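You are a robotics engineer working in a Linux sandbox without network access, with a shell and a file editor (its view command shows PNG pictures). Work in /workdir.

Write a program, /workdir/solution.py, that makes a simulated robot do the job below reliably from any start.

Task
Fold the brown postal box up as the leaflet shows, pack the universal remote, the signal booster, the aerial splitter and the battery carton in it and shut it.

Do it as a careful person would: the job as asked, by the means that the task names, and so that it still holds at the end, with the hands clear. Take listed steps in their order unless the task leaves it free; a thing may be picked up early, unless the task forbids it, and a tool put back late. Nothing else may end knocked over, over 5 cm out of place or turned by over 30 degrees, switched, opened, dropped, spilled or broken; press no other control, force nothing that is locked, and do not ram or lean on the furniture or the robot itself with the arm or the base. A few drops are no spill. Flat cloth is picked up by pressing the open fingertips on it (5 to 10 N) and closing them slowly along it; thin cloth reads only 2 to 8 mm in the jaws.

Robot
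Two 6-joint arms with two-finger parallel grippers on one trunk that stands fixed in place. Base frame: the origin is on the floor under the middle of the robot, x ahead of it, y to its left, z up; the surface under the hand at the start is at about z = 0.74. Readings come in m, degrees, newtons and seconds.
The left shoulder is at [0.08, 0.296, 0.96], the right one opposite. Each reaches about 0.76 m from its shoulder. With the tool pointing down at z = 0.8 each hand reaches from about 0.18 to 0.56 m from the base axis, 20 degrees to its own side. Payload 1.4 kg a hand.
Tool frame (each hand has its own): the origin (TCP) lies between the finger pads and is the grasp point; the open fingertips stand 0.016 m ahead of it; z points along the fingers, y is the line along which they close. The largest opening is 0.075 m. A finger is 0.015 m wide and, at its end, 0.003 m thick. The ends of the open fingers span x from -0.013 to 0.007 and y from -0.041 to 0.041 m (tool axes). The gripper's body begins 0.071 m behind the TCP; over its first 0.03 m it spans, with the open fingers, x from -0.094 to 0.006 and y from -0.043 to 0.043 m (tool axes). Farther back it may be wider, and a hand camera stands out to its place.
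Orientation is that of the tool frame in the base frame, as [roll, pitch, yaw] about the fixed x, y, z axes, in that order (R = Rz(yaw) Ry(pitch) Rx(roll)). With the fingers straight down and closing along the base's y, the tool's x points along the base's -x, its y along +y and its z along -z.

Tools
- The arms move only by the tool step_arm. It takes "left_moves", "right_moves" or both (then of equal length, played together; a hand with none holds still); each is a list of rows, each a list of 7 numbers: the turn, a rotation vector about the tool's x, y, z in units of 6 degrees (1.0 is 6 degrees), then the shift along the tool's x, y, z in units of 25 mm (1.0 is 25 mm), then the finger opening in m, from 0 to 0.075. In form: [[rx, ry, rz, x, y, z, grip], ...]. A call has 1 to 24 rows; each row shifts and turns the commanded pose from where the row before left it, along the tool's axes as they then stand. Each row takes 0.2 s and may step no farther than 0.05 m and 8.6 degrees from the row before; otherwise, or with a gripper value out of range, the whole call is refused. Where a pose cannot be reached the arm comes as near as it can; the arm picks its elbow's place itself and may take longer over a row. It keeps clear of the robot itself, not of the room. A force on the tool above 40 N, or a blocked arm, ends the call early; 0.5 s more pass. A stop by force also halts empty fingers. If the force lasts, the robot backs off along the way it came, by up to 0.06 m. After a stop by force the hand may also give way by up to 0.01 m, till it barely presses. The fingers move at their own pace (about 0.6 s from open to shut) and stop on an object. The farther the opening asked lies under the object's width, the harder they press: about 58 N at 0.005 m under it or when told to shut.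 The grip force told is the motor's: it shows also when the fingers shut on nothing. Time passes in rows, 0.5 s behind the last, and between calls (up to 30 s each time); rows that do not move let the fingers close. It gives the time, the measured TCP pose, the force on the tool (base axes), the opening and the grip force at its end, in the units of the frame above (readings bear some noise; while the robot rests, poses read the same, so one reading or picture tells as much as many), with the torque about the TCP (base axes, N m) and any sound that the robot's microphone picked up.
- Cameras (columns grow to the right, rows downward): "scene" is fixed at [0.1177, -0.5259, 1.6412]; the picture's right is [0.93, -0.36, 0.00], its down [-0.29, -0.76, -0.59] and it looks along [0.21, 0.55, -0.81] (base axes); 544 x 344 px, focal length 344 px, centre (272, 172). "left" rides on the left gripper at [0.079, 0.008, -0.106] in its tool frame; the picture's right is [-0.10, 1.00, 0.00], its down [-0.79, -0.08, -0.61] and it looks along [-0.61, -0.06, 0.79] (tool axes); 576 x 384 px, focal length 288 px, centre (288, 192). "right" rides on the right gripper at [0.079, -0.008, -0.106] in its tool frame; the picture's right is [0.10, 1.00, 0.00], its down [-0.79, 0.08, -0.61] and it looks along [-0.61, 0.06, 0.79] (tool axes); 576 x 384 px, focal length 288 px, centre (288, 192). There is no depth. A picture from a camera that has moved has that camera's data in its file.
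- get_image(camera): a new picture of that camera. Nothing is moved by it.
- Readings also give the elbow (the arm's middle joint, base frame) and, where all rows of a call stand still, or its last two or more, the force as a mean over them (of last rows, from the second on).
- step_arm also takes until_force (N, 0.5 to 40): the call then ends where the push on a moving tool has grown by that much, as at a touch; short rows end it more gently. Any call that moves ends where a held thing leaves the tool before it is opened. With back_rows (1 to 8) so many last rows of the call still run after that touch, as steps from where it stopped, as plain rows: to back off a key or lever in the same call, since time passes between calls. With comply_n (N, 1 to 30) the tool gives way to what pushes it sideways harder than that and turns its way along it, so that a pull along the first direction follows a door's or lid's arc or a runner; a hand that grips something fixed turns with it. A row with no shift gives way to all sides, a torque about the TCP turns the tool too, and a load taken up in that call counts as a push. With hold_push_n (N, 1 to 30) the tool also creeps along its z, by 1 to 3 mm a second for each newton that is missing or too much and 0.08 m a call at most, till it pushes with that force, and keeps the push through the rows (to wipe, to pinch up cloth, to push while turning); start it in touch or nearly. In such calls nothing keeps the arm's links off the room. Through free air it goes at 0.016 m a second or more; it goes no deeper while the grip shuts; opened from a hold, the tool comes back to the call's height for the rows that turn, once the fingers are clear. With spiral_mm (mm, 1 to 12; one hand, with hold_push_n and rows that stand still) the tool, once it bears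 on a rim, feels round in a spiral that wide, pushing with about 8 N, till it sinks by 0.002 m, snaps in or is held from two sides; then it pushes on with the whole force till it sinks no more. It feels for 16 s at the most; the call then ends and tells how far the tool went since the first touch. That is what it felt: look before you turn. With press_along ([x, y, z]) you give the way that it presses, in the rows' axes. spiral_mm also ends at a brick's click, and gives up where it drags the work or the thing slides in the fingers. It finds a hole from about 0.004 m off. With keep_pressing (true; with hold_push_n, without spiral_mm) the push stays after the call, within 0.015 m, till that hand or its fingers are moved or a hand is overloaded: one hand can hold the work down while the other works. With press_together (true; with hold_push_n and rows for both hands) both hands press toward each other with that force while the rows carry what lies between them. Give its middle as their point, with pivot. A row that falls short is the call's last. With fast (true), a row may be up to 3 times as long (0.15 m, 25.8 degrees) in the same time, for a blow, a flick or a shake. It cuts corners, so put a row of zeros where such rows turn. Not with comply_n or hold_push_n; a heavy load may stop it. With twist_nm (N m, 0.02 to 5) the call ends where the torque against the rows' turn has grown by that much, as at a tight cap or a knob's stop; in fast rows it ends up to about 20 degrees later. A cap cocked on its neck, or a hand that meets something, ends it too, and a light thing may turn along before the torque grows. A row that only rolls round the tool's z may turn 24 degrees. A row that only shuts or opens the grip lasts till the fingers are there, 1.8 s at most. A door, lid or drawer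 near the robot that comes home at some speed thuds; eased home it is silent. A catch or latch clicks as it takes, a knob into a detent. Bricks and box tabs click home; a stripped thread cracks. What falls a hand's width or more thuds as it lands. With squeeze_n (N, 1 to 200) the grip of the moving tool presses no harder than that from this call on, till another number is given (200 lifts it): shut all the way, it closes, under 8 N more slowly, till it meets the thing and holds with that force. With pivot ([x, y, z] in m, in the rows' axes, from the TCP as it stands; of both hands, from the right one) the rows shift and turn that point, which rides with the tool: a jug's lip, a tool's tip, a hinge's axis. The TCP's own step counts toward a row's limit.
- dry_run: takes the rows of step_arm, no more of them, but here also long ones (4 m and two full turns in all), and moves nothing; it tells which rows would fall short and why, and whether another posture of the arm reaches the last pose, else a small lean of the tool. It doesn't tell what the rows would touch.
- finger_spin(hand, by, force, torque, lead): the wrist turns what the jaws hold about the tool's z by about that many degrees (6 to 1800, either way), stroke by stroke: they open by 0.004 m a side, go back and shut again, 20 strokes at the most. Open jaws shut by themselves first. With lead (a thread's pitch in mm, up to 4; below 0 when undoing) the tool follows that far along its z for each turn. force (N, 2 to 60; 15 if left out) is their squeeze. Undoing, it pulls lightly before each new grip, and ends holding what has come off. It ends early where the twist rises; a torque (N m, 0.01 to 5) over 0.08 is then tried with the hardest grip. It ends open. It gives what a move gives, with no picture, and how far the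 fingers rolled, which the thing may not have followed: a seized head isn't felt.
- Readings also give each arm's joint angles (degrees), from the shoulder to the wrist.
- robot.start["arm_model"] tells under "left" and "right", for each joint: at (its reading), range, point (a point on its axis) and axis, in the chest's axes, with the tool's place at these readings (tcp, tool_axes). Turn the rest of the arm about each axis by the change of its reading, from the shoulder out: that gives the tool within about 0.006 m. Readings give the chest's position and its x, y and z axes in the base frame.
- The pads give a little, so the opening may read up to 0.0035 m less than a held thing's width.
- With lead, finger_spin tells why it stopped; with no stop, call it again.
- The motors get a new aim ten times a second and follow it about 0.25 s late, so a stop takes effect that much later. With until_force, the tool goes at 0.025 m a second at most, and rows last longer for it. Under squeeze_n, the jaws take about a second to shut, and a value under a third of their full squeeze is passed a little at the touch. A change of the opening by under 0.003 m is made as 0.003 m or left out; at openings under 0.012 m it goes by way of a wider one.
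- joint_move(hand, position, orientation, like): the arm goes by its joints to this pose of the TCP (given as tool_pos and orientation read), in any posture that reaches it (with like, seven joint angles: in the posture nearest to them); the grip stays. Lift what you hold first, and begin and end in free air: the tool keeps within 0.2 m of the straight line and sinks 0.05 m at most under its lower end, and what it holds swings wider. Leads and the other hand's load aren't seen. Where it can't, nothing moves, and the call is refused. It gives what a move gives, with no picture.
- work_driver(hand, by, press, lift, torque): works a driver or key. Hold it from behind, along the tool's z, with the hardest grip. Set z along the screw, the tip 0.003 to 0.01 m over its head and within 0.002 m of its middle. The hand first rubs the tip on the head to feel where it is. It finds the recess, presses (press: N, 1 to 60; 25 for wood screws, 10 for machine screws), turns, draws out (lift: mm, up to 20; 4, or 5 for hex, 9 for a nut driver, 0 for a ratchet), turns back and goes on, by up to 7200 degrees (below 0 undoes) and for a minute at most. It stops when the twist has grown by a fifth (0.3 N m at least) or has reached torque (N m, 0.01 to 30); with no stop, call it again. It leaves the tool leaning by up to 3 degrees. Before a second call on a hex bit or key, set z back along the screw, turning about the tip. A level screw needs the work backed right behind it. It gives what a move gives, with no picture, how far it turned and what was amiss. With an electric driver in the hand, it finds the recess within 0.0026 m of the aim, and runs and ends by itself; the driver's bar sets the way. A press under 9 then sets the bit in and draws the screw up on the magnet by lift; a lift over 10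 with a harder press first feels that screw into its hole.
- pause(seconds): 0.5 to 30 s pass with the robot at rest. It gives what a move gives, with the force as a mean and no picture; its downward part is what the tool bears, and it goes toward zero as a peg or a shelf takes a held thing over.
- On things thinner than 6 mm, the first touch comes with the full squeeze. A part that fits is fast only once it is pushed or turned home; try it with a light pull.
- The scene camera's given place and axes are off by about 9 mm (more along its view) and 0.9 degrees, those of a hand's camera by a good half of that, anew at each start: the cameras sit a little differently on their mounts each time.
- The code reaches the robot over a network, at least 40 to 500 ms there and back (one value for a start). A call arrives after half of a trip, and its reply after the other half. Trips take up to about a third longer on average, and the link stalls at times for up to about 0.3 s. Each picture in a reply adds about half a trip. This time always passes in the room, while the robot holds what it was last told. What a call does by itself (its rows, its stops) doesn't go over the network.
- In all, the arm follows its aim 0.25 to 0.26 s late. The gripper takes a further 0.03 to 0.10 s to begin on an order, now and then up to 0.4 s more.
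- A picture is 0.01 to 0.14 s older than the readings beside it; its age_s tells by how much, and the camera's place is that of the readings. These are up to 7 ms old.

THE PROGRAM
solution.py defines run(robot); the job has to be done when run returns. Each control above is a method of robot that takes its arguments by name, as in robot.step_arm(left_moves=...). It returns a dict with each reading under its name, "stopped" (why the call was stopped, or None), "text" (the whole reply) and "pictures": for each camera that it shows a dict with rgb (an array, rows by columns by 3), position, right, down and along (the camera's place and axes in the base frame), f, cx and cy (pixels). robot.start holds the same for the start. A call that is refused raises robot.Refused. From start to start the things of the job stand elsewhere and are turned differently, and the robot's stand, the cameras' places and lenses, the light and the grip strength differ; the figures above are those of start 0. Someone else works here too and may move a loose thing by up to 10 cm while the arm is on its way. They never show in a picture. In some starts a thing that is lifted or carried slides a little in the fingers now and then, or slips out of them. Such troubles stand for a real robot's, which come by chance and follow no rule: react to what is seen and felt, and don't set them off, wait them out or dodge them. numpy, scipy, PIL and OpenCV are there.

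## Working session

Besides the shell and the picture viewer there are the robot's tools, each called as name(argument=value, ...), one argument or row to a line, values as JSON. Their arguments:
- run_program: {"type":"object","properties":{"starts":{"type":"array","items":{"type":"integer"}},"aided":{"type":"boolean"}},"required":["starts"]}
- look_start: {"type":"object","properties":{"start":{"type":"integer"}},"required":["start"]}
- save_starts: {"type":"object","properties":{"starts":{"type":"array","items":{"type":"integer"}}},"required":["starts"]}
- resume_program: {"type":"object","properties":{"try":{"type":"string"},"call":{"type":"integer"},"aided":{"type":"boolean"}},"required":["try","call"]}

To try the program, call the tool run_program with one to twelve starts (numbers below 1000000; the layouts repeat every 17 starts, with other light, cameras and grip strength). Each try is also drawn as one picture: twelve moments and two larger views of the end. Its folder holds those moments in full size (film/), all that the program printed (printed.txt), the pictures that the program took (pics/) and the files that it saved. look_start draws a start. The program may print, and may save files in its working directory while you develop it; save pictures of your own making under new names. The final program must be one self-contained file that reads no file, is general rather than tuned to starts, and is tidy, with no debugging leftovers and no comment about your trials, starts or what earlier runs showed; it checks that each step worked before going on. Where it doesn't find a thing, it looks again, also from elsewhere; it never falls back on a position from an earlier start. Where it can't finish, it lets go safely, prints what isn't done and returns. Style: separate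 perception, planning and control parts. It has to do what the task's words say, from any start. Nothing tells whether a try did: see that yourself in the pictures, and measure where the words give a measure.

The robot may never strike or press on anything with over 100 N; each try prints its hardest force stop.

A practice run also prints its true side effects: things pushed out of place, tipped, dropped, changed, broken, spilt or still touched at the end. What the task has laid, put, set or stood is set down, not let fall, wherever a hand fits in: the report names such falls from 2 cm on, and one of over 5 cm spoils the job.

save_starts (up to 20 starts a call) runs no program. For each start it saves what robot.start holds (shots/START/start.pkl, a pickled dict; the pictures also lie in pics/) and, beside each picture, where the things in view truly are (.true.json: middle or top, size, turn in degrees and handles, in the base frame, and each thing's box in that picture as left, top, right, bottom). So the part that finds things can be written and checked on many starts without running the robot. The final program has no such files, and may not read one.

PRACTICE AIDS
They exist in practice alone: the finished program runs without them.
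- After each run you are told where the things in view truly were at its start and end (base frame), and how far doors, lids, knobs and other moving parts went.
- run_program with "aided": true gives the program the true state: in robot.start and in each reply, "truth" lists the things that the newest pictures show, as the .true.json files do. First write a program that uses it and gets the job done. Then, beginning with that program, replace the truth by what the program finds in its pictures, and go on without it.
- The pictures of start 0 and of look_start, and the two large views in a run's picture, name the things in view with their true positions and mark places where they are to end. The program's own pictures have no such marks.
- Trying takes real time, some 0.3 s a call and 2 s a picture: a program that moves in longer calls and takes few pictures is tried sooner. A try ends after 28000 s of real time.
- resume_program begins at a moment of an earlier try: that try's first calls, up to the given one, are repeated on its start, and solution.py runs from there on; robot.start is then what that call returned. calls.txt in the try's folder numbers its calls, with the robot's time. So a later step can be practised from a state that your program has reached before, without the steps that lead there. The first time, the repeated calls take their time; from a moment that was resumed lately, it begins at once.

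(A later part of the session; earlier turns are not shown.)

```bash
cd /workdir && ls && wc -l src/*.py dev/*.py
```

```text
dev
pics
runs
shots
solution.py
src
start0
tmp
   184 src/control.py
   405 src/folding.py
    94 src/geometry.py
   146 src/models.py
   380 src/perception.py
    45 src/planning.py
    79 dev/bench.py
    59 dev/boxmodel.py
    73 dev/ctl.py
    19 dev/dbg.py
   105 dev/exp.py
    69 dev/kin.py
   245 dev/ops.py
   127 dev/rig.py
   121 dev/see.py
    12 dev/survey.py
  2163 total
```

```bash
cd /workdir && cat src/geometry.py src/models.py
```

```text
import re

import cv2
import numpy as np
from scipy.ndimage import map_coordinates
from scipy.spatial.transform import Rotation

# ======================================================================================================================
# Geometry
# ======================================================================================================================

MM = 0.001
EX, EY, EZ = np.eye(3)


def vec(x=0.0, y=0.0, z=0.0):
    return np.array([x, y, z], float)


def unit(v):
    return np.asarray(v, float) / np.linalg.norm(v)


def cos_sin(degrees):
    return np.cos(np.radians(degrees)), np.sin(np.radians(degrees))


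def wrap(degrees, period=360):
    return (degrees + period / 2) % period - period / 2


def heading(v):
    return np.degrees(np.arctan2(v[1], v[0]))


def exp_rot(degrees):
    return cv2.Rodrigues(np.radians(np.asarray(degrees, float)))[0]


def log_rot(R):
    return Rotation.from_matrix(R).as_rotvec(degrees=True)


def rot(axis, degrees):
    return exp_rot(np.asarray(axis, float) * degrees)


def pose(p, R):
    T = np.eye(4)
    T[:3, :3], T[:3, 3] = R, p
    return T


def inv(T):
    return pose(-T[:3, :3].T @ T[:3, 3], T[:3, :3].T)


def apply(T, points):
    return np.asarray(points, float) @ T[:3, :3].T + T[:3, 3]


def shifted(T, by):
    return pose(T[:3, 3] + by, T[:3, :3])


def blend(A, B, t):
    return pose(A[:3, 3] + t * (B[:3, 3] - A[:3, 3]), A[:3, :3] @ exp_rot(t * log_rot(A[:3, :3].T @ B[:3, :3])))


def gap(A, B):
    """The distance and the angle between two poses."""
    cosine = (np.trace(A[:3, :3].T @ B[:3, :3]) - 1) / 2
    return np.linalg.norm(A[:3, 3] - B[:3, 3]), np.degrees(np.arccos(np.clip(cosine, -1, 1)))


def within(outline, points):
    """Which of the points lie in the polygon."""
    a, b = outline, np.roll(outline, -1, 0)
    x, y = points[..., 0, None], points[..., 1, None]
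    crosses = (a[:, 1] > y) != (b[:, 1] > y)
    at = a[:, 0] + (y - a[:, 1]) * (b[:, 0] - a[:, 0]) / np.where(a[:, 1] == b[:, 1], 1, b[:, 1] - a[:, 1])
    return (crosses & (x < at)).sum(-1) % 2 == 1


def least_squares(residuals, x, count, scale, rounds=3):
    """Gauss-Newton; outliers among the first `count` residuals lose their weight. Returns x and its covariance."""
    for _ in range(rounds):
        r = residuals(x)
        J = np.stack([(residuals(x + 1e-3 * e) - r) / 1e-3 for e in np.eye(len(x))], 1)
        weight = np.ones(len(r))
        weight[:count] = 1 / (1 + (r[:count] / scale) ** 2)
        H = J.T @ (J * weight[:, None])
        x = x - np.linalg.solve(H, J.T @ (weight * r))
    return x, np.linalg.inv(H)
from geometry import *

# ======================================================================================================================
# Models of the arms, the box and the things to pack
# ======================================================================================================================

TABLE = 0.74
SIDE = {'left': 1.0, 'right': -1.0}
UPPER_ARM, FOREARM, FOREARM_BEND, WRIST, HAND, HAND_OFFSET = 0.264, 0.2523, 13.76, 0.074, 0.167, 0.044
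JOINT_LIMITS = np.array([[-148, 173], [-88, 118], [FOREARM_BEND + 15, 175], [-88, 88], [2, 178], [-118, 118]])
JOINT_STIFFNESS = np.array([300, 300, 300, 15, 15, 6.0])    # N m per radian
JOINT_GIVE = np.array([0, 1.2, 2.0, 5.0, 7.0, 8.0])         # degrees per m of the hand's lever
HAND_MASS_CENTRE = vec(-0.025, 0, -0.11)
OPEN = 0.075
TIP = vec(z=0.016)                                          # the end of the shut fingers in the tool frame


def shoulder(hand):
    return vec(0.06, 0.3 * SIDE[hand], 0.96)


def forward(hand, q):
    """The tool's pose for six joint angles."""
    s = SIDE[hand]
    base = rot(EZ, -s * q[0])
    wrist = base @ rot(EY, q[1] + q[2] + q[3])
    R = wrist @ rot(EX, -s * (q[4] - 90)) @ rot(EZ, -s * q[5])
    arm = 0.02 * EX + UPPER_ARM * rot(EY, q[1])[:, 2] + FOREARM * rot(EY, q[1] + q[2] - FOREARM_BEND)[:, 2]
    return pose(shoulder(hand) + base @ arm + WRIST * wrist[:, 2] + HAND * R[:, 2] + HAND_OFFSET * R[:, 0], R)


def inverse(hand, T):
    """The elbow-up joint angles for a tool pose, or None where it is too far."""
    s, R = SIDE[hand], T[:3, :3]
    knuckle = T[:3, 3] - HAND * R[:, 2] - HAND_OFFSET * R[:, 0] - shoulder(hand)
    local = rot(EZ, -heading(knuckle)) @ R
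    sideways = -np.degrees(np.arcsin(np.clip(local[1, 2], -1, 1)))
    pitch = np.degrees(np.arctan2(local[0, 2], local[2, 2])) % 360
    roll = heading(((rot(EY, pitch) @ rot(EX, sideways)).T @ local)[:, 0])
    up, out = knuckle[2] - WRIST * cos_sin(pitch)[0], np.hypot(*knuckle[:2]) - 0.02 - WRIST * cos_sin(pitch)[1]
    cosine = (out ** 2 + up ** 2 - UPPER_ARM ** 2 - FOREARM ** 2) / (2 * UPPER_ARM * FOREARM)
    if abs(cosine) > 1:
        return None
    bend = np.degrees(np.arccos(cosine))
    lean = heading((up, out)) - heading((UPPER_ARM + FOREARM * cosine, FOREARM * cos_sin(bend)[1]))
    elbow = bend + FOREARM_BEND
    return np.array([-s * heading(knuckle), lean, elbow, pitch - lean - elbow, 90 - s * sideways, -s * roll])


def joint_margin(hand, T):
    """How many degrees the joints stay from their limits at this pose."""
    q = inverse(hand, T)
    return -99.0 if q is None else min((q - JOINT_LIMITS[:, 0]).min(), (JOINT_LIMITS[:, 1] - q).min())


def jacobian(hand, q):
    T = forward(hand, q)
    moved = [forward(hand, q + 1e-3 * e) for e in np.eye(6)]
    return np.array([np.r_[U[:3, 3] - T[:3, 3], np.radians(log_rot(U[:3, :3] @ T[:3, :3].T))]
                     for U in moved]).T / np.radians(1e-3)


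def sag(hand, q):
    """By how many degrees the hand's weight bends each joint beyond its reading."""
    return JOINT_GIVE * (jacobian(hand, q).T @ np.r_[-EZ, np.cross(forward(hand, q)[:3, :3] @ HAND_MASS_CENTRE, -EZ)])


# The box frame has its origin under the middle of the floor, y toward the lid and x toward the robot, so it is
# left-handed where the lid lies to the robot's left. Places in it are given in mm. Panels marked + are the near ones.
CARD = 3.0


def blank_panels():
    """name: (parent, a point of its crease, the crease's axis, outline) on the flat blank, in m."""
    def both(half):
        return half + [(-x, y) for x, y in reversed(half)]

    panels = {
        'floor': (None, (0, 0), EX, both([(103, -81.7), (103, 81.6)])),
        'front': ('floor', (0, -81.7), -EX, both([(103, -130.7), (103, -81.7)])),
        'rim': ('front', (0, -130.7), -EX, both([(99, -137.5), (99, -130.7)])),
        'inner': ('rim', (0, -137.5), -EX,
                  both([(39, -185.3), (41, -188.3), (71, -188.3), (73, -185.3), (96.1, -185.3), (98.9, -137.5)])),
        'back': ('floor', (0, 81.6), EX, both([(103, 81.6), (103, 130.6)])),
        'lid': ('back', (0, 130.6), EX, both([(96.8, 130.6), (96.8, 283.5)])),
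        'flap': ('lid', (0, 283.5), EX, both([(92.7, 283.5), (80.8, 325)])),
    }
    for s, tag in ((1, '+'), (-1, '-')):
        for name, parent, (x, y), axis, outline in (
                ('side', 'floor', (101.5, 0), -s * EY, [(101.5, -78.3), (150.8, -78.3), (150.8, 78.3), (101.5, 78.3)]),
                ('front ear', 'side' + tag, (0, -78.3), -EX,
                 [(104, -139), (138.6, -139), (148.8, -118.7), (148.8, -78.3), (104, -78.3)]),
                ('back ear', 'side' + tag, (0, 78.3), EX,
                 [(104, 78.3), (149, 78.3), (149, 114.6), (138.9, 134.8), (104, 134.7)]),
                ('wing', 'lid', (96.8, 0), -s * EY,
                 [(96.8, 136), (112.6, 142.6), (125.5, 157.7), (138.4, 181.7), (138.4, 261.5), (96.8, 278.2)])):
            panels[name + tag] = (parent, (s * x, y), axis, [(s * u, v) for u, v in outline][::s])
    return {name: (parent, vec(*crease, CARD / 2) * MM, axis, np.array(outline) * MM)
            for name, (parent, crease, axis, outline) in panels.items()}


PANELS = blank_panels()
FLAT = dict.fromkeys(PANELS, 0.0)


def named(panel, s):
    return panel + ('+' if s > 0 else '-')


def panel_poses(folds):
    """Where each panel's flat coordinates lie in the box frame, for the given fold angles."""
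    poses = {}
    for name, (parent, crease, axis, _) in PANELS.items():
        R = rot(axis, folds[name])
        poses[name] = poses[parent] @ pose(crease - R @ crease, R) if parent else np.eye(4)
    return poses


def box_frame(x, y, lid_heading):
    """The box frame for the middle of the floor and the direction in which the lid lies."""
    toward_lid = rot(EZ, lid_heading)[:, 0]
    across = np.cross(toward_lid, EZ)
    return pose([x, y, TABLE], np.c_[across if across[0] < 0 else -across, toward_lid, EZ])


def block(x, y, low, high):
    return np.array([(i * x / 2, j * y / 2, z) for i in (-1, 1) for j in (-1, 1) for z in (low, high)]) * MM


def lying(x, y, yaw):
    return pose([x, y, TABLE], rot(EZ, yaw))


class Thing:
    """A thing to pack. The jaws close along its y; `seen` is the part that has its colour, `slot` its place in the box."""

    def __init__(self, size, seen, squeeze, slot, nudge):
        self.size, self.seen, self.squeeze, self.slot, self.nudge = vec(*size) * MM, block(*seen), squeeze, slot, nudge


THINGS = {
    'universal remote': Thing((140, 41, 19), (135, 40, 0, 18), 25, (0, -31), 0),
    'battery carton': Thing((31, 54, 16), (31, 54, 0, 16), 8, (18.5, 29), 0),
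    'signal booster': Thing((92, 46, 22), (74, 46, 0, 22), 25, (-43, 29), -6),
    'aerial splitter': Thing((46, 48, 17), (20, 40, 16.5, 17), 25, (61, 29), 6),
}
```

```bash
cd /workdir && cat src/perception.py
```

```text
from models import *

# ======================================================================================================================
# Perception
# ======================================================================================================================


class Shot:
    """A picture with its camera's data and, from a hand's camera, the joint angles at which it was taken."""

    def __init__(self, name, picture, given_mount=None):
        self.name, self.rgb = name, picture['rgb']
        self.f, self.centre = picture['f'], np.array([picture['cx'], picture['cy']]) - 0.5
        U, _, V = np.linalg.svd(np.c_[picture['right'], picture['down'], picture['along']])
        self.camera = pose(picture['position'], U @ V)
        self.gains = np.ones(3)
        if given_mount is not None:
            self.joints, self.given_mount = inverse(name, self.camera @ inv(given_mount)), given_mount

    def project(self, camera, points):
        d = apply(inv(camera), points)
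        return d[..., :2] / np.maximum(d[..., 2:], 1e-3) * self.f + self.centre

    def rays(self, camera, pixels):
        d = (np.asarray(pixels, float) - self.centre) / self.f
        return np.concatenate([d, np.ones(d.shape[:-1] + (1,))], -1) @ camera[:3, :3].T

    def colours(self, blur=0.0):
        rgb = self.rgb.astype(np.float32) * self.gains.astype(np.float32)
        return cv2.GaussianBlur(rgb, (0, 0), blur) if blur else rgb

    def chroma(self):
        """Red against blue, green against both, and brightness."""
        rgb = self.colours(0.7)
        total = rgb.sum(2)
        return (rgb[..., 0] - rgb[..., 2]) / (total + 10), (3 * rgb[..., 1] - total) / (total + 10), total

    def card_and_table(self):
        warm, green, total = self.chroma()
        plain = (np.abs(green) < 0.08) & (total > 70)
        return plain & (warm > 0.09) & (warm < 0.3), plain & (warm < -0.06) & (warm > -0.27)


def white_balance(shots):
    """Gains that make the mean of the card's brown and the table's blue grey."""
    masks = [shot.card_and_table() for shot in shots]
    brown, blue = (np.vstack([shot.rgb[mask[k]][::7] for shot, mask in zip(shots, masks)]) + 1.0 for k in (0, 1))
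    if min(len(brown), len(blue)) < 200:
        return np.ones(3)
    cast = sum(np.median(np.log(rgb) - np.log(rgb).mean(1, keepdims=True), 0) for rgb in (brown, blue)) / 2
    return np.exp(-cast)


# ---- The table, seen from above --------------------------------------------------------------------------------------

CELL = 0.003
MAP_ORIGIN = np.array([-0.05, -0.85])
MAP = MAP_ORIGIN + CELL * np.moveaxis(np.mgrid[:370, :567], 0, -1)


def from_above(shot, image, places, height):
    """An image of the shot's size, sampled where these places at that height appear in it; 0 outside."""
    points = np.concatenate([places, np.full(places.shape[:-1] + (1,), height)], -1)
    pixels = shot.project(shot.camera, points).astype(np.float32)
    return cv2.remap(image.astype(np.float32), pixels[..., 0], pixels[..., 1], cv2.INTER_LINEAR)


def table_map(shots):
    """For each cell of the map, how often it was seen as card and how often as table."""
    return sum(from_above(shot, np.dstack(shot.card_and_table()), MAP, TABLE) for shot in shots)


def find_box(shots, folds, lid_headings):
    """The box frame at which the box's shadow from above fits the brown on the table best, and how well (about 1)."""
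    card, table = np.moveaxis(table_map(shots), -1, 0)
    evidence = cv2.copyMakeBorder(np.clip(card - table, -1, 1), 60, 60, 0, 0, cv2.BORDER_CONSTANT)
    corners = [apply(T, np.c_[PANELS[name][3], 0 * PANELS[name][3][:, 0]]) for name, T in panel_poses(folds).items()]
    half, best = 130, (None, -np.inf)
    for lid_heading in lid_headings:
        R = box_frame(0, 0, lid_heading)[:3, :3]
        shape = np.zeros((2 * half + 1,) * 2, np.uint8)
        for outline in corners:
            cv2.fillPoly(shape, [np.round((outline @ R.T)[:, 1::-1] / CELL + half).astype(np.int32)], 1)
        template = 2.0 * shape - cv2.dilate(shape, np.ones((15, 15)))
        _, score, _, (j, i) = cv2.minMaxLoc(cv2.matchTemplate(evidence, template.astype(np.float32), cv2.TM_CCORR))
        if score / shape.sum() > best[1]:
            best = box_frame(*(MAP_ORIGIN + CELL * np.array([i + half - 60, j + half])), lid_heading), score / shape.sum()
    return best


def fit_line(points):
    """The nearly straight ahead facing line x = a + b y that most points lie on: a, b and those points."""
    slopes = np.linspace(-0.45, 0.45, 61)
    rests = points[:, 0] - slopes[:, None] * points[:, 1]
    near = np.abs(rests[:, :, None] - rests[:, None, :]) < 0.006
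    k, i = np.unravel_index(near.sum(2).argmax(), rests.shape)
    b, a = np.polyfit(points[near[k, i], 1], points[near[k, i], 0], 1)
    return a, b, points[near[k, i]]


def find_table_edge(shots):
    """How far ahead the table's near edge runs."""
    card, table = np.moveaxis(table_map(shots) > 0.5, -1, 0)
    solid = cv2.morphologyEx((card | table).astype(np.uint8), cv2.MORPH_OPEN, np.ones((25, 9)))
    first = solid.argmax(0)
    columns = [j for j in range(len(first)) if abs(MAP[0, j, 1]) < 0.55 and table[first[j] + 3, j]]
    return fit_line(MAP[first[columns], columns])[0] if len(columns) > 30 else None


def find_leaflet(shots, edge):
    """The two ends of the line on which the leaflet stands, or None."""
    votes = 0
    for shot in shots:
        (card, table), (warm, green, total) = shot.card_and_table(), shot.chroma()
        if table.any():
            white = (np.abs(warm - 0.03) < 0.07) & (np.abs(green) < 0.06) & (total > 1.2 * np.median(total[table]))
            votes = votes + from_above(shot, 1.0 * white - table, MAP, TABLE)
    white = cv2.morphologyEx(((votes > 0.5) & (MAP[..., 0] > edge + 0.2)).astype(np.uint8), cv2.MORPH_OPEN, np.ones((3, 3)))
    count, labels, stats, _ = cv2.connectedComponentsWithStats(white)
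    if count < 2 or stats[1:, cv2.CC_STAT_AREA].max() < 1000:
        return None
    sheet = labels == 1 + stats[1:, cv2.CC_STAT_AREA].argmax()
    columns = np.nonzero(sheet.any(0))[0]
    a, b, foot = fit_line(MAP[sheet.argmax(0)[columns], columns])
    return np.array([[a + b * y, y] for y in (foot[:, 1].min(), foot[:, 1].max())])


# ---- The outline of the box, flat or folded --------------------------------------------------------------------------

def outline_samples():
    rows = []
    for k, (_, _, _, outline) in enumerate(PANELS.values()):
        for a, b in zip(outline, np.roll(outline, -1, 0)):
            length, t = np.linalg.norm(b - a), unit(b - a)
            if length > 0.012:
                rows += [[k, *(a + s * t), t[1], -t[0]] for s in np.linspace(0.003, length - 0.003, int(length / 0.004))]
    rows = np.array(rows)
    return rows[:, 0].astype(int), rows[:, 1:3], rows[:, 3:]


EDGE_PANEL, EDGE_POINT, EDGE_NORMAL = outline_samples()


def meets_card(poses, origin, directions):
    """Which of the rays meet any panel."""
    met = np.zeros(len(directions), bool)
    for name, T in poses.items():
        o, d = apply(inv(T), origin), directions @ T[:3, :3]
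        for z in (0, CARD * MM):
            t = (z - o[2]) / np.where(np.abs(d[:, 2]) < 1e-9, 1e-9, d[:, 2])
            met |= (t > 0) & within(PANELS[name][3], o[:2] + t[:, None] * d[:, :2])
    return met


def placed(poses, panel, points):
    T = np.array(list(poses.values()))[panel]
    return np.einsum('nij,nj->ni', T[:, :3, :3], points) + T[:, :3, 3]


def silhouette(shot, camera, folds):
    """Points of the card's outline against its surroundings: panel, flat place, pixel and outward normal."""
    poses = panel_poses(folds)
    T = np.array(list(poses.values()))[EDGE_PANEL]
    eye = np.einsum('nji,nj->ni', T[:, :3, :3], camera[:3, 3] - T[:, :3, 3])
    faces_eye = ((eye[:, :2] - EDGE_POINT) * EDGE_NORMAL).sum(1) > 0
    flat = np.c_[EDGE_POINT, np.where(faces_eye == (eye[:, 2] > 0), 0, CARD * MM)]
    outward = np.c_[EDGE_NORMAL, np.zeros(len(flat))]
    u, along, out = (shot.project(camera, placed(poses, EDGE_PANEL, flat + 1e-4 * step))
                     for step in (0, np.cross(EZ, outward), outward))
    n = (along - u)[:, ::-1] * [1, -1] / np.maximum(np.linalg.norm(along - u, axis=1), 1e-9)[:, None]
    n *= np.sign((n * (out - u)).sum(1))[:, None]
    ahead = apply(inv(camera), placed(poses, EDGE_PANEL, flat))[:, 2] > 0.04
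    keep = np.nonzero(ahead & (u > 3).all(1) & (u < np.array(shot.rgb.shape[1::-1]) - 4).all(1))[0]
    for distance in (1.5, 5):
        keep = keep[~meets_card(poses, camera[:3, 3], shot.rays(camera, u[keep] + distance * n[keep]))]
    return EDGE_PANEL[keep], flat[keep], u[keep], n[keep]


def find_steps(shot, u, n, reach):
    """Along each normal, the step from the card's brown to the table's blue: its offset, and whether there is one."""
    s = np.arange(-reach - 3, reach + 3.01, 0.5)
    at = np.moveaxis(u[:, None] + n[:, None] * s[None, :, None], -1, 0)[::-1]
    rgb = shot.colours()
    warm = map_coordinates(rgb[..., 0] - rgb[..., 2], at, order=1)
    hue = warm / (map_coordinates(rgb.sum(2), at, order=1) + 40)
    step = (warm[:, 4:-8] - warm[:, 8:-4]) * ((hue[:, :-12] > 0.07) & (hue[:, 12:] < -0.06))
    i, best = np.arange(len(u)), step.argmax(1)
    found = (step[i, best] > 10) & (best > 0) & (best < step.shape[1] - 1)
    k = np.clip(best, 1, step.shape[1] - 2)
    bend = np.minimum(step[i, k - 1] - 2 * step[i, k] + step[i, k + 1], -1e-3)
    return s[6:-6][k] + 0.5 * np.clip(0.5 * (step[i, k - 1] - step[i, k + 1]) / bend, -1, 1), found


class OutlineFit:
    """Refines the box frame, the camera's pose and the fold angles on the card's outline in one picture.

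    slide and play tell how far (m, degrees) the box and the camera may be off, doubts how far each fold may be.
    """

    def __init__(self, shot, camera, box, folds, doubts, slide, play, reaches):
        loose = [name for name in doubts if doubts[name] > 0]
        spread = np.r_[slide[0], slide[0], slide[1], np.repeat(play, 3), [doubts[name] for name in loose]]

        def state(x):
            x = x * spread
            return (box @ pose(vec(*x[:2]), rot(EZ, x[2])), camera @ pose(x[3:6], exp_rot(x[6:9])),
                    {**folds, **{name: folds[name] + change for name, change in zip(loose, x[9:])}})

        def view(x):
            frame, eye, bent = state(x)
            return inv(frame) @ eye, bent

        def residuals(x):
            eye, bent = view(x)
            return np.r_[((shot.project(eye, placed(panel_poses(bent), panel, flat)) - seen) * n).sum(1) / 1.5, x]

        x = np.zeros(len(spread))
        for reach in reaches:
            panel, flat, u, normals = silhouette(shot, *view(x))
            offset, found = find_steps(shot, u, normals, reach)
            panel, flat, n, seen = panel[found], flat[found], normals[found], (u + normals * offset[:, None])[found]
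            x, covariance = least_squares(residuals, x, len(n), reach / 5)
        self.box, self.camera, self.folds = state(x)
        covariance = covariance * np.outer(spread, spread)
        self.camera_covariance = covariance[3:9, 3:9]
        self.doubts = {**doubts, **dict(zip(loose, np.sqrt(np.diag(covariance)[9:])))}
        self.support = int((np.abs(residuals(x)[:len(n)]) < 0.8).sum())
        card, table = shot.card_and_table()
        inner, outer = (np.moveaxis(u + k * normals, -1, 0)[::-1] for k in (-2.5, 5))
        self.against = int((map_coordinates(table, inner, order=0) | map_coordinates(card, outer, order=0)).sum())
        self.merit = self.support - self.against - x @ x / 2


# ---- Calibration -----------------------------------------------------------------------------------------------------

FINGER_ENDS = np.array([(0.007, -0.0385, 0.0135), (0.007, 0.0385, 0.0135)])
CALIBRATION_SPREAD = np.array([1, 1, 1, 2.5, 2.5, 2.5, 0.005, 0.005, 0.008, 0.5, 0.5, 0.5])
ARM_PLAY = np.diag(np.repeat([0.0006, 0.2], 3) ** 2)


def find_finger_ends(shots):
    """The pixels of the open fingers' ends, which stay dark in all of a hand's pictures."""
    brightest = cv2.GaussianBlur(np.max([shot.rgb.max(2) for shot in shots], 0).astype(np.float32), (0, 0), 0.6)
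    ends = []
    for u, v in shots[0].project(shots[0].given_mount, FINGER_ENDS).astype(int):
        window = brightest[v - 28:v + 45, u - 28:u + 28]
        level = 0.4 * np.percentile(window[-12:], 15) + 0.6 * np.median(window[:12])
        dark = cv2.resize(window, None, fx=4, fy=4, interpolation=cv2.INTER_CUBIC) < level
        _, labels = cv2.connectedComponents(dark.astype(np.uint8))
        rows, columns = np.nonzero(labels == np.bincount(labels[-1][dark[-1]], minlength=1).argmax())
        ends.append([u - 28.375 + columns[rows < rows.min() + 6].mean() / 4, v - 28.5 + rows.min() / 4])
    return np.array(ends)


def calibrate(shots, box):
    """From both hands' pictures of the flat blank: the box frame and each arm's joint offsets and camera mount."""
    own = {hand: [shot for shot in shots if shot.name == hand] for hand in SIDE}
    ends = {hand: find_finger_ends(own[hand]) for hand in SIDE}

    def state(x):
        errors = dict(zip(SIDE, x[3:].reshape(2, 12) * CALIBRATION_SPREAD))
        return (box @ pose(vec(*x[:2]) * 0.05, rot(EZ, 10 * x[2])),
                {hand: (e[:6], own[hand][0].given_mount @ pose(e[6:9], exp_rot(e[9:]))) for hand, e in errors.items()})

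    def cameras(x):
        frame, arms = state(x)
        return [inv(frame) @ forward(shot.name, q + arms[shot.name][0]) @ arms[shot.name][1]
                for shot, q in zip(shots, joints)]

    def residuals(x):
        misses = [inv(fit.camera) @ camera for fit, camera in zip(fits, cameras(x))]
        views = [weight @ np.r_[miss[:3, 3], log_rot(miss[:3, :3])] for weight, miss in zip(weights, misses)]
        fingers = [(own[hand][0].project(mount, FINGER_ENDS) - ends[hand]).ravel() * 3
                   for hand, (_, mount) in state(x)[1].items()]
        return np.concatenate(views + fingers + [x])

    joints = [shot.joints + sag(shot.name, shot.joints) for shot in shots]
    x = np.zeros(27)
    for play, reaches in (((0.012, 3.0), (36, 24, 14, 8, 4, 3)), ((0.006, 1.5), (14, 8, 4, 3))):
        fits = [OutlineFit(shot, camera, np.eye(4), FLAT, {}, (0, 0), play, reaches)
                for shot, camera in zip(shots, cameras(x))]
        weights = [np.linalg.cholesky(np.linalg.inv(fit.camera_covariance + ARM_PLAY)).T for fit in fits]
        x, _ = least_squares(residuals, x, 6 * len(shots), 2.5, rounds=5)
    calibrate.debug = fits, cameras(x), residuals(x)[6*len(shots):6*len(shots) + 8], x
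    return state(x)


# ---- The things to pack ----------------------------------------------------------------------------------------------

def find_gripper(shots):
    """The pixels that the open gripper covers: those that are dark in all of a hand's pictures."""
    brightest = cv2.GaussianBlur(np.max([shot.rgb.max(2) for shot in shots], 0), (0, 0), 1.0)
    dark = brightest < 0.62 * np.median(brightest[:120])
    _, labels = cv2.connectedComponents(dark.astype(np.uint8))
    covered = (dark & np.isin(labels, labels[-1])).astype(np.uint8)
    return cv2.dilate(cv2.morphologyEx(covered, cv2.MORPH_CLOSE, np.ones((11, 11))), np.ones((7, 7))) > 0


def thing_mask(shot, name):
    """The pixels that have the colour by which a thing is known."""
    r, g, b = np.moveaxis(shot.colours(0.5), -1, 0) + 4
    if name == 'battery carton':
        return r > 2.1 * np.maximum(g, b)
    if name == 'aerial splitter':
        return (g > 0.84 * r) & (r > 0.9 * g) & (g > 2.0 * b)
    if name == 'signal booster':
        return (b > 2.5 * r) & (b > 1.45 * g)
    surroundings = np.logical_or(*shot.card_and_table())
    level = np.median((r + g + b)[surroundings]) if surroundings.any() else 0
    return (b < 1.38 * r) & (r < 1.25 * b) & (g < 1.25 * r) & (r + g + b < 0.68 * level)


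def is_remote(shot, blob, blind):
    """Whether a dark blob has coloured keys and lies on the table or the card."""
    r, g, b = (shot.colours()[blob] + 4).T
    grown = [cv2.dilate(blob.astype(np.uint8), np.ones((k, k))) > 0 for k in (7, 13)]
    around = np.logical_or(*shot.card_and_table())[grown[1] & ~grown[0] & ~blind]
    return (r > 1.5 * g).sum() > 1 and ((g > 1.15 * r) & (g > 1.15 * b)).any() and around.sum() > 0.5 * len(around)


def on_table(place):
    return 120 < place[0] < 950 and abs(place[1]) < 700


class Sighting:
    """Where a thing lies, how well its shape fitted, the share of it that was in view and its area in pixels."""

    def __init__(self, overlap, place, share, area):
        self.overlap, self.place, self.share = overlap, place, min(share, 1.0)
        self.quality = np.sqrt(area) * (overlap * self.share) ** 4


def find_thing(shot, name, hidden=None):
    """The best sighting of a thing in one picture, or None."""
    thing = THINGS[name]
    blind = np.zeros(shot.rgb.shape[:2], bool) if hidden is None else hidden.copy()
    blind[[0, -1]] = blind[:, [0, -1]] = True
    near_blind = cv2.dilate(blind.astype(np.uint8), np.ones((5, 5))) > 0
    mask = (thing_mask(shot, name) & ~blind).astype(np.uint8)
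    mask = cv2.morphologyEx(mask, cv2.MORPH_CLOSE, np.ones((1, 1) if name == 'aerial splitter' else (5, 5)))

    def hull(x):
        corners = shot.project(shot.camera, apply(lying(x[0] * MM, x[1] * MM, x[2]), thing.seen))
        return cv2.convexHull(corners.astype(np.float32))[:, 0], corners

    def filled(polygon):
        return cv2.fillConvexPoly(np.zeros_like(mask), np.round(polygon * 16).astype(np.int32), 1, shift=4) > 0

    def residuals(x):
        corners = hull(x)[1]
        a = corners[cv2.convexHull(corners.astype(np.float32), returnPoints=False)[:, 0]]
        sides = np.roll(a, -1, 0) - a
        normals = sides[:, ::-1] * [1, -1] / np.linalg.norm(sides, axis=1)[:, None]
        return np.r_[((rim[:, None] - a) * normals).sum(2).max(1) + 0.5, (x - guess) / 30]

    best = None
    for contour in cv2.findContours(mask, cv2.RETR_EXTERNAL, cv2.CHAIN_APPROX_NONE)[0]:
        if len(contour) < 16:
            continue
        pixels = contour[:, 0]
        rays = shot.rays(shot.camera, pixels)
        if rays[:, 2].max() > -0.2:
            continue
        spots = shot.camera[:2, 3] + rays[:, :2] * (TABLE + thing.seen[:, 2].mean() - shot.camera[2, 3]) / rays[:, 2:]
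        middle, size, angle = cv2.minAreaRect((spots / MM).astype(np.float32))
        if not 0.5 < max(size) * MM / np.ptp(thing.seen, axis=0).max() < 2.2:
            continue
        blob = filled(cv2.convexHull(pixels)[:, 0]) & ~blind
        rim = pixels[~near_blind[pixels[:, 1], pixels[:, 0]]][::max(1, len(pixels) // 120)]
        if len(rim) < 12 or not on_table(middle) or name == 'universal remote' and not is_remote(shot, blob, blind):
            continue
        for turn in (0, 45, 90, 135):
            guess = x = np.array([*middle, angle + turn])
            for scale in (4.0, 1.0):
                x, _ = least_squares(residuals, x, len(rim), scale, rounds=4)
            model = filled(hull(x)[0]) & ~blind
            overlap = (model & blob).sum() / (model | blob).sum()
            if overlap > (best[0] if best else 0.5):
                best = overlap, lying(x[0] * MM, x[1] * MM, x[2]), model.sum() / cv2.contourArea(hull(x)[0]), model.sum()
    return best and Sighting(*best)
```

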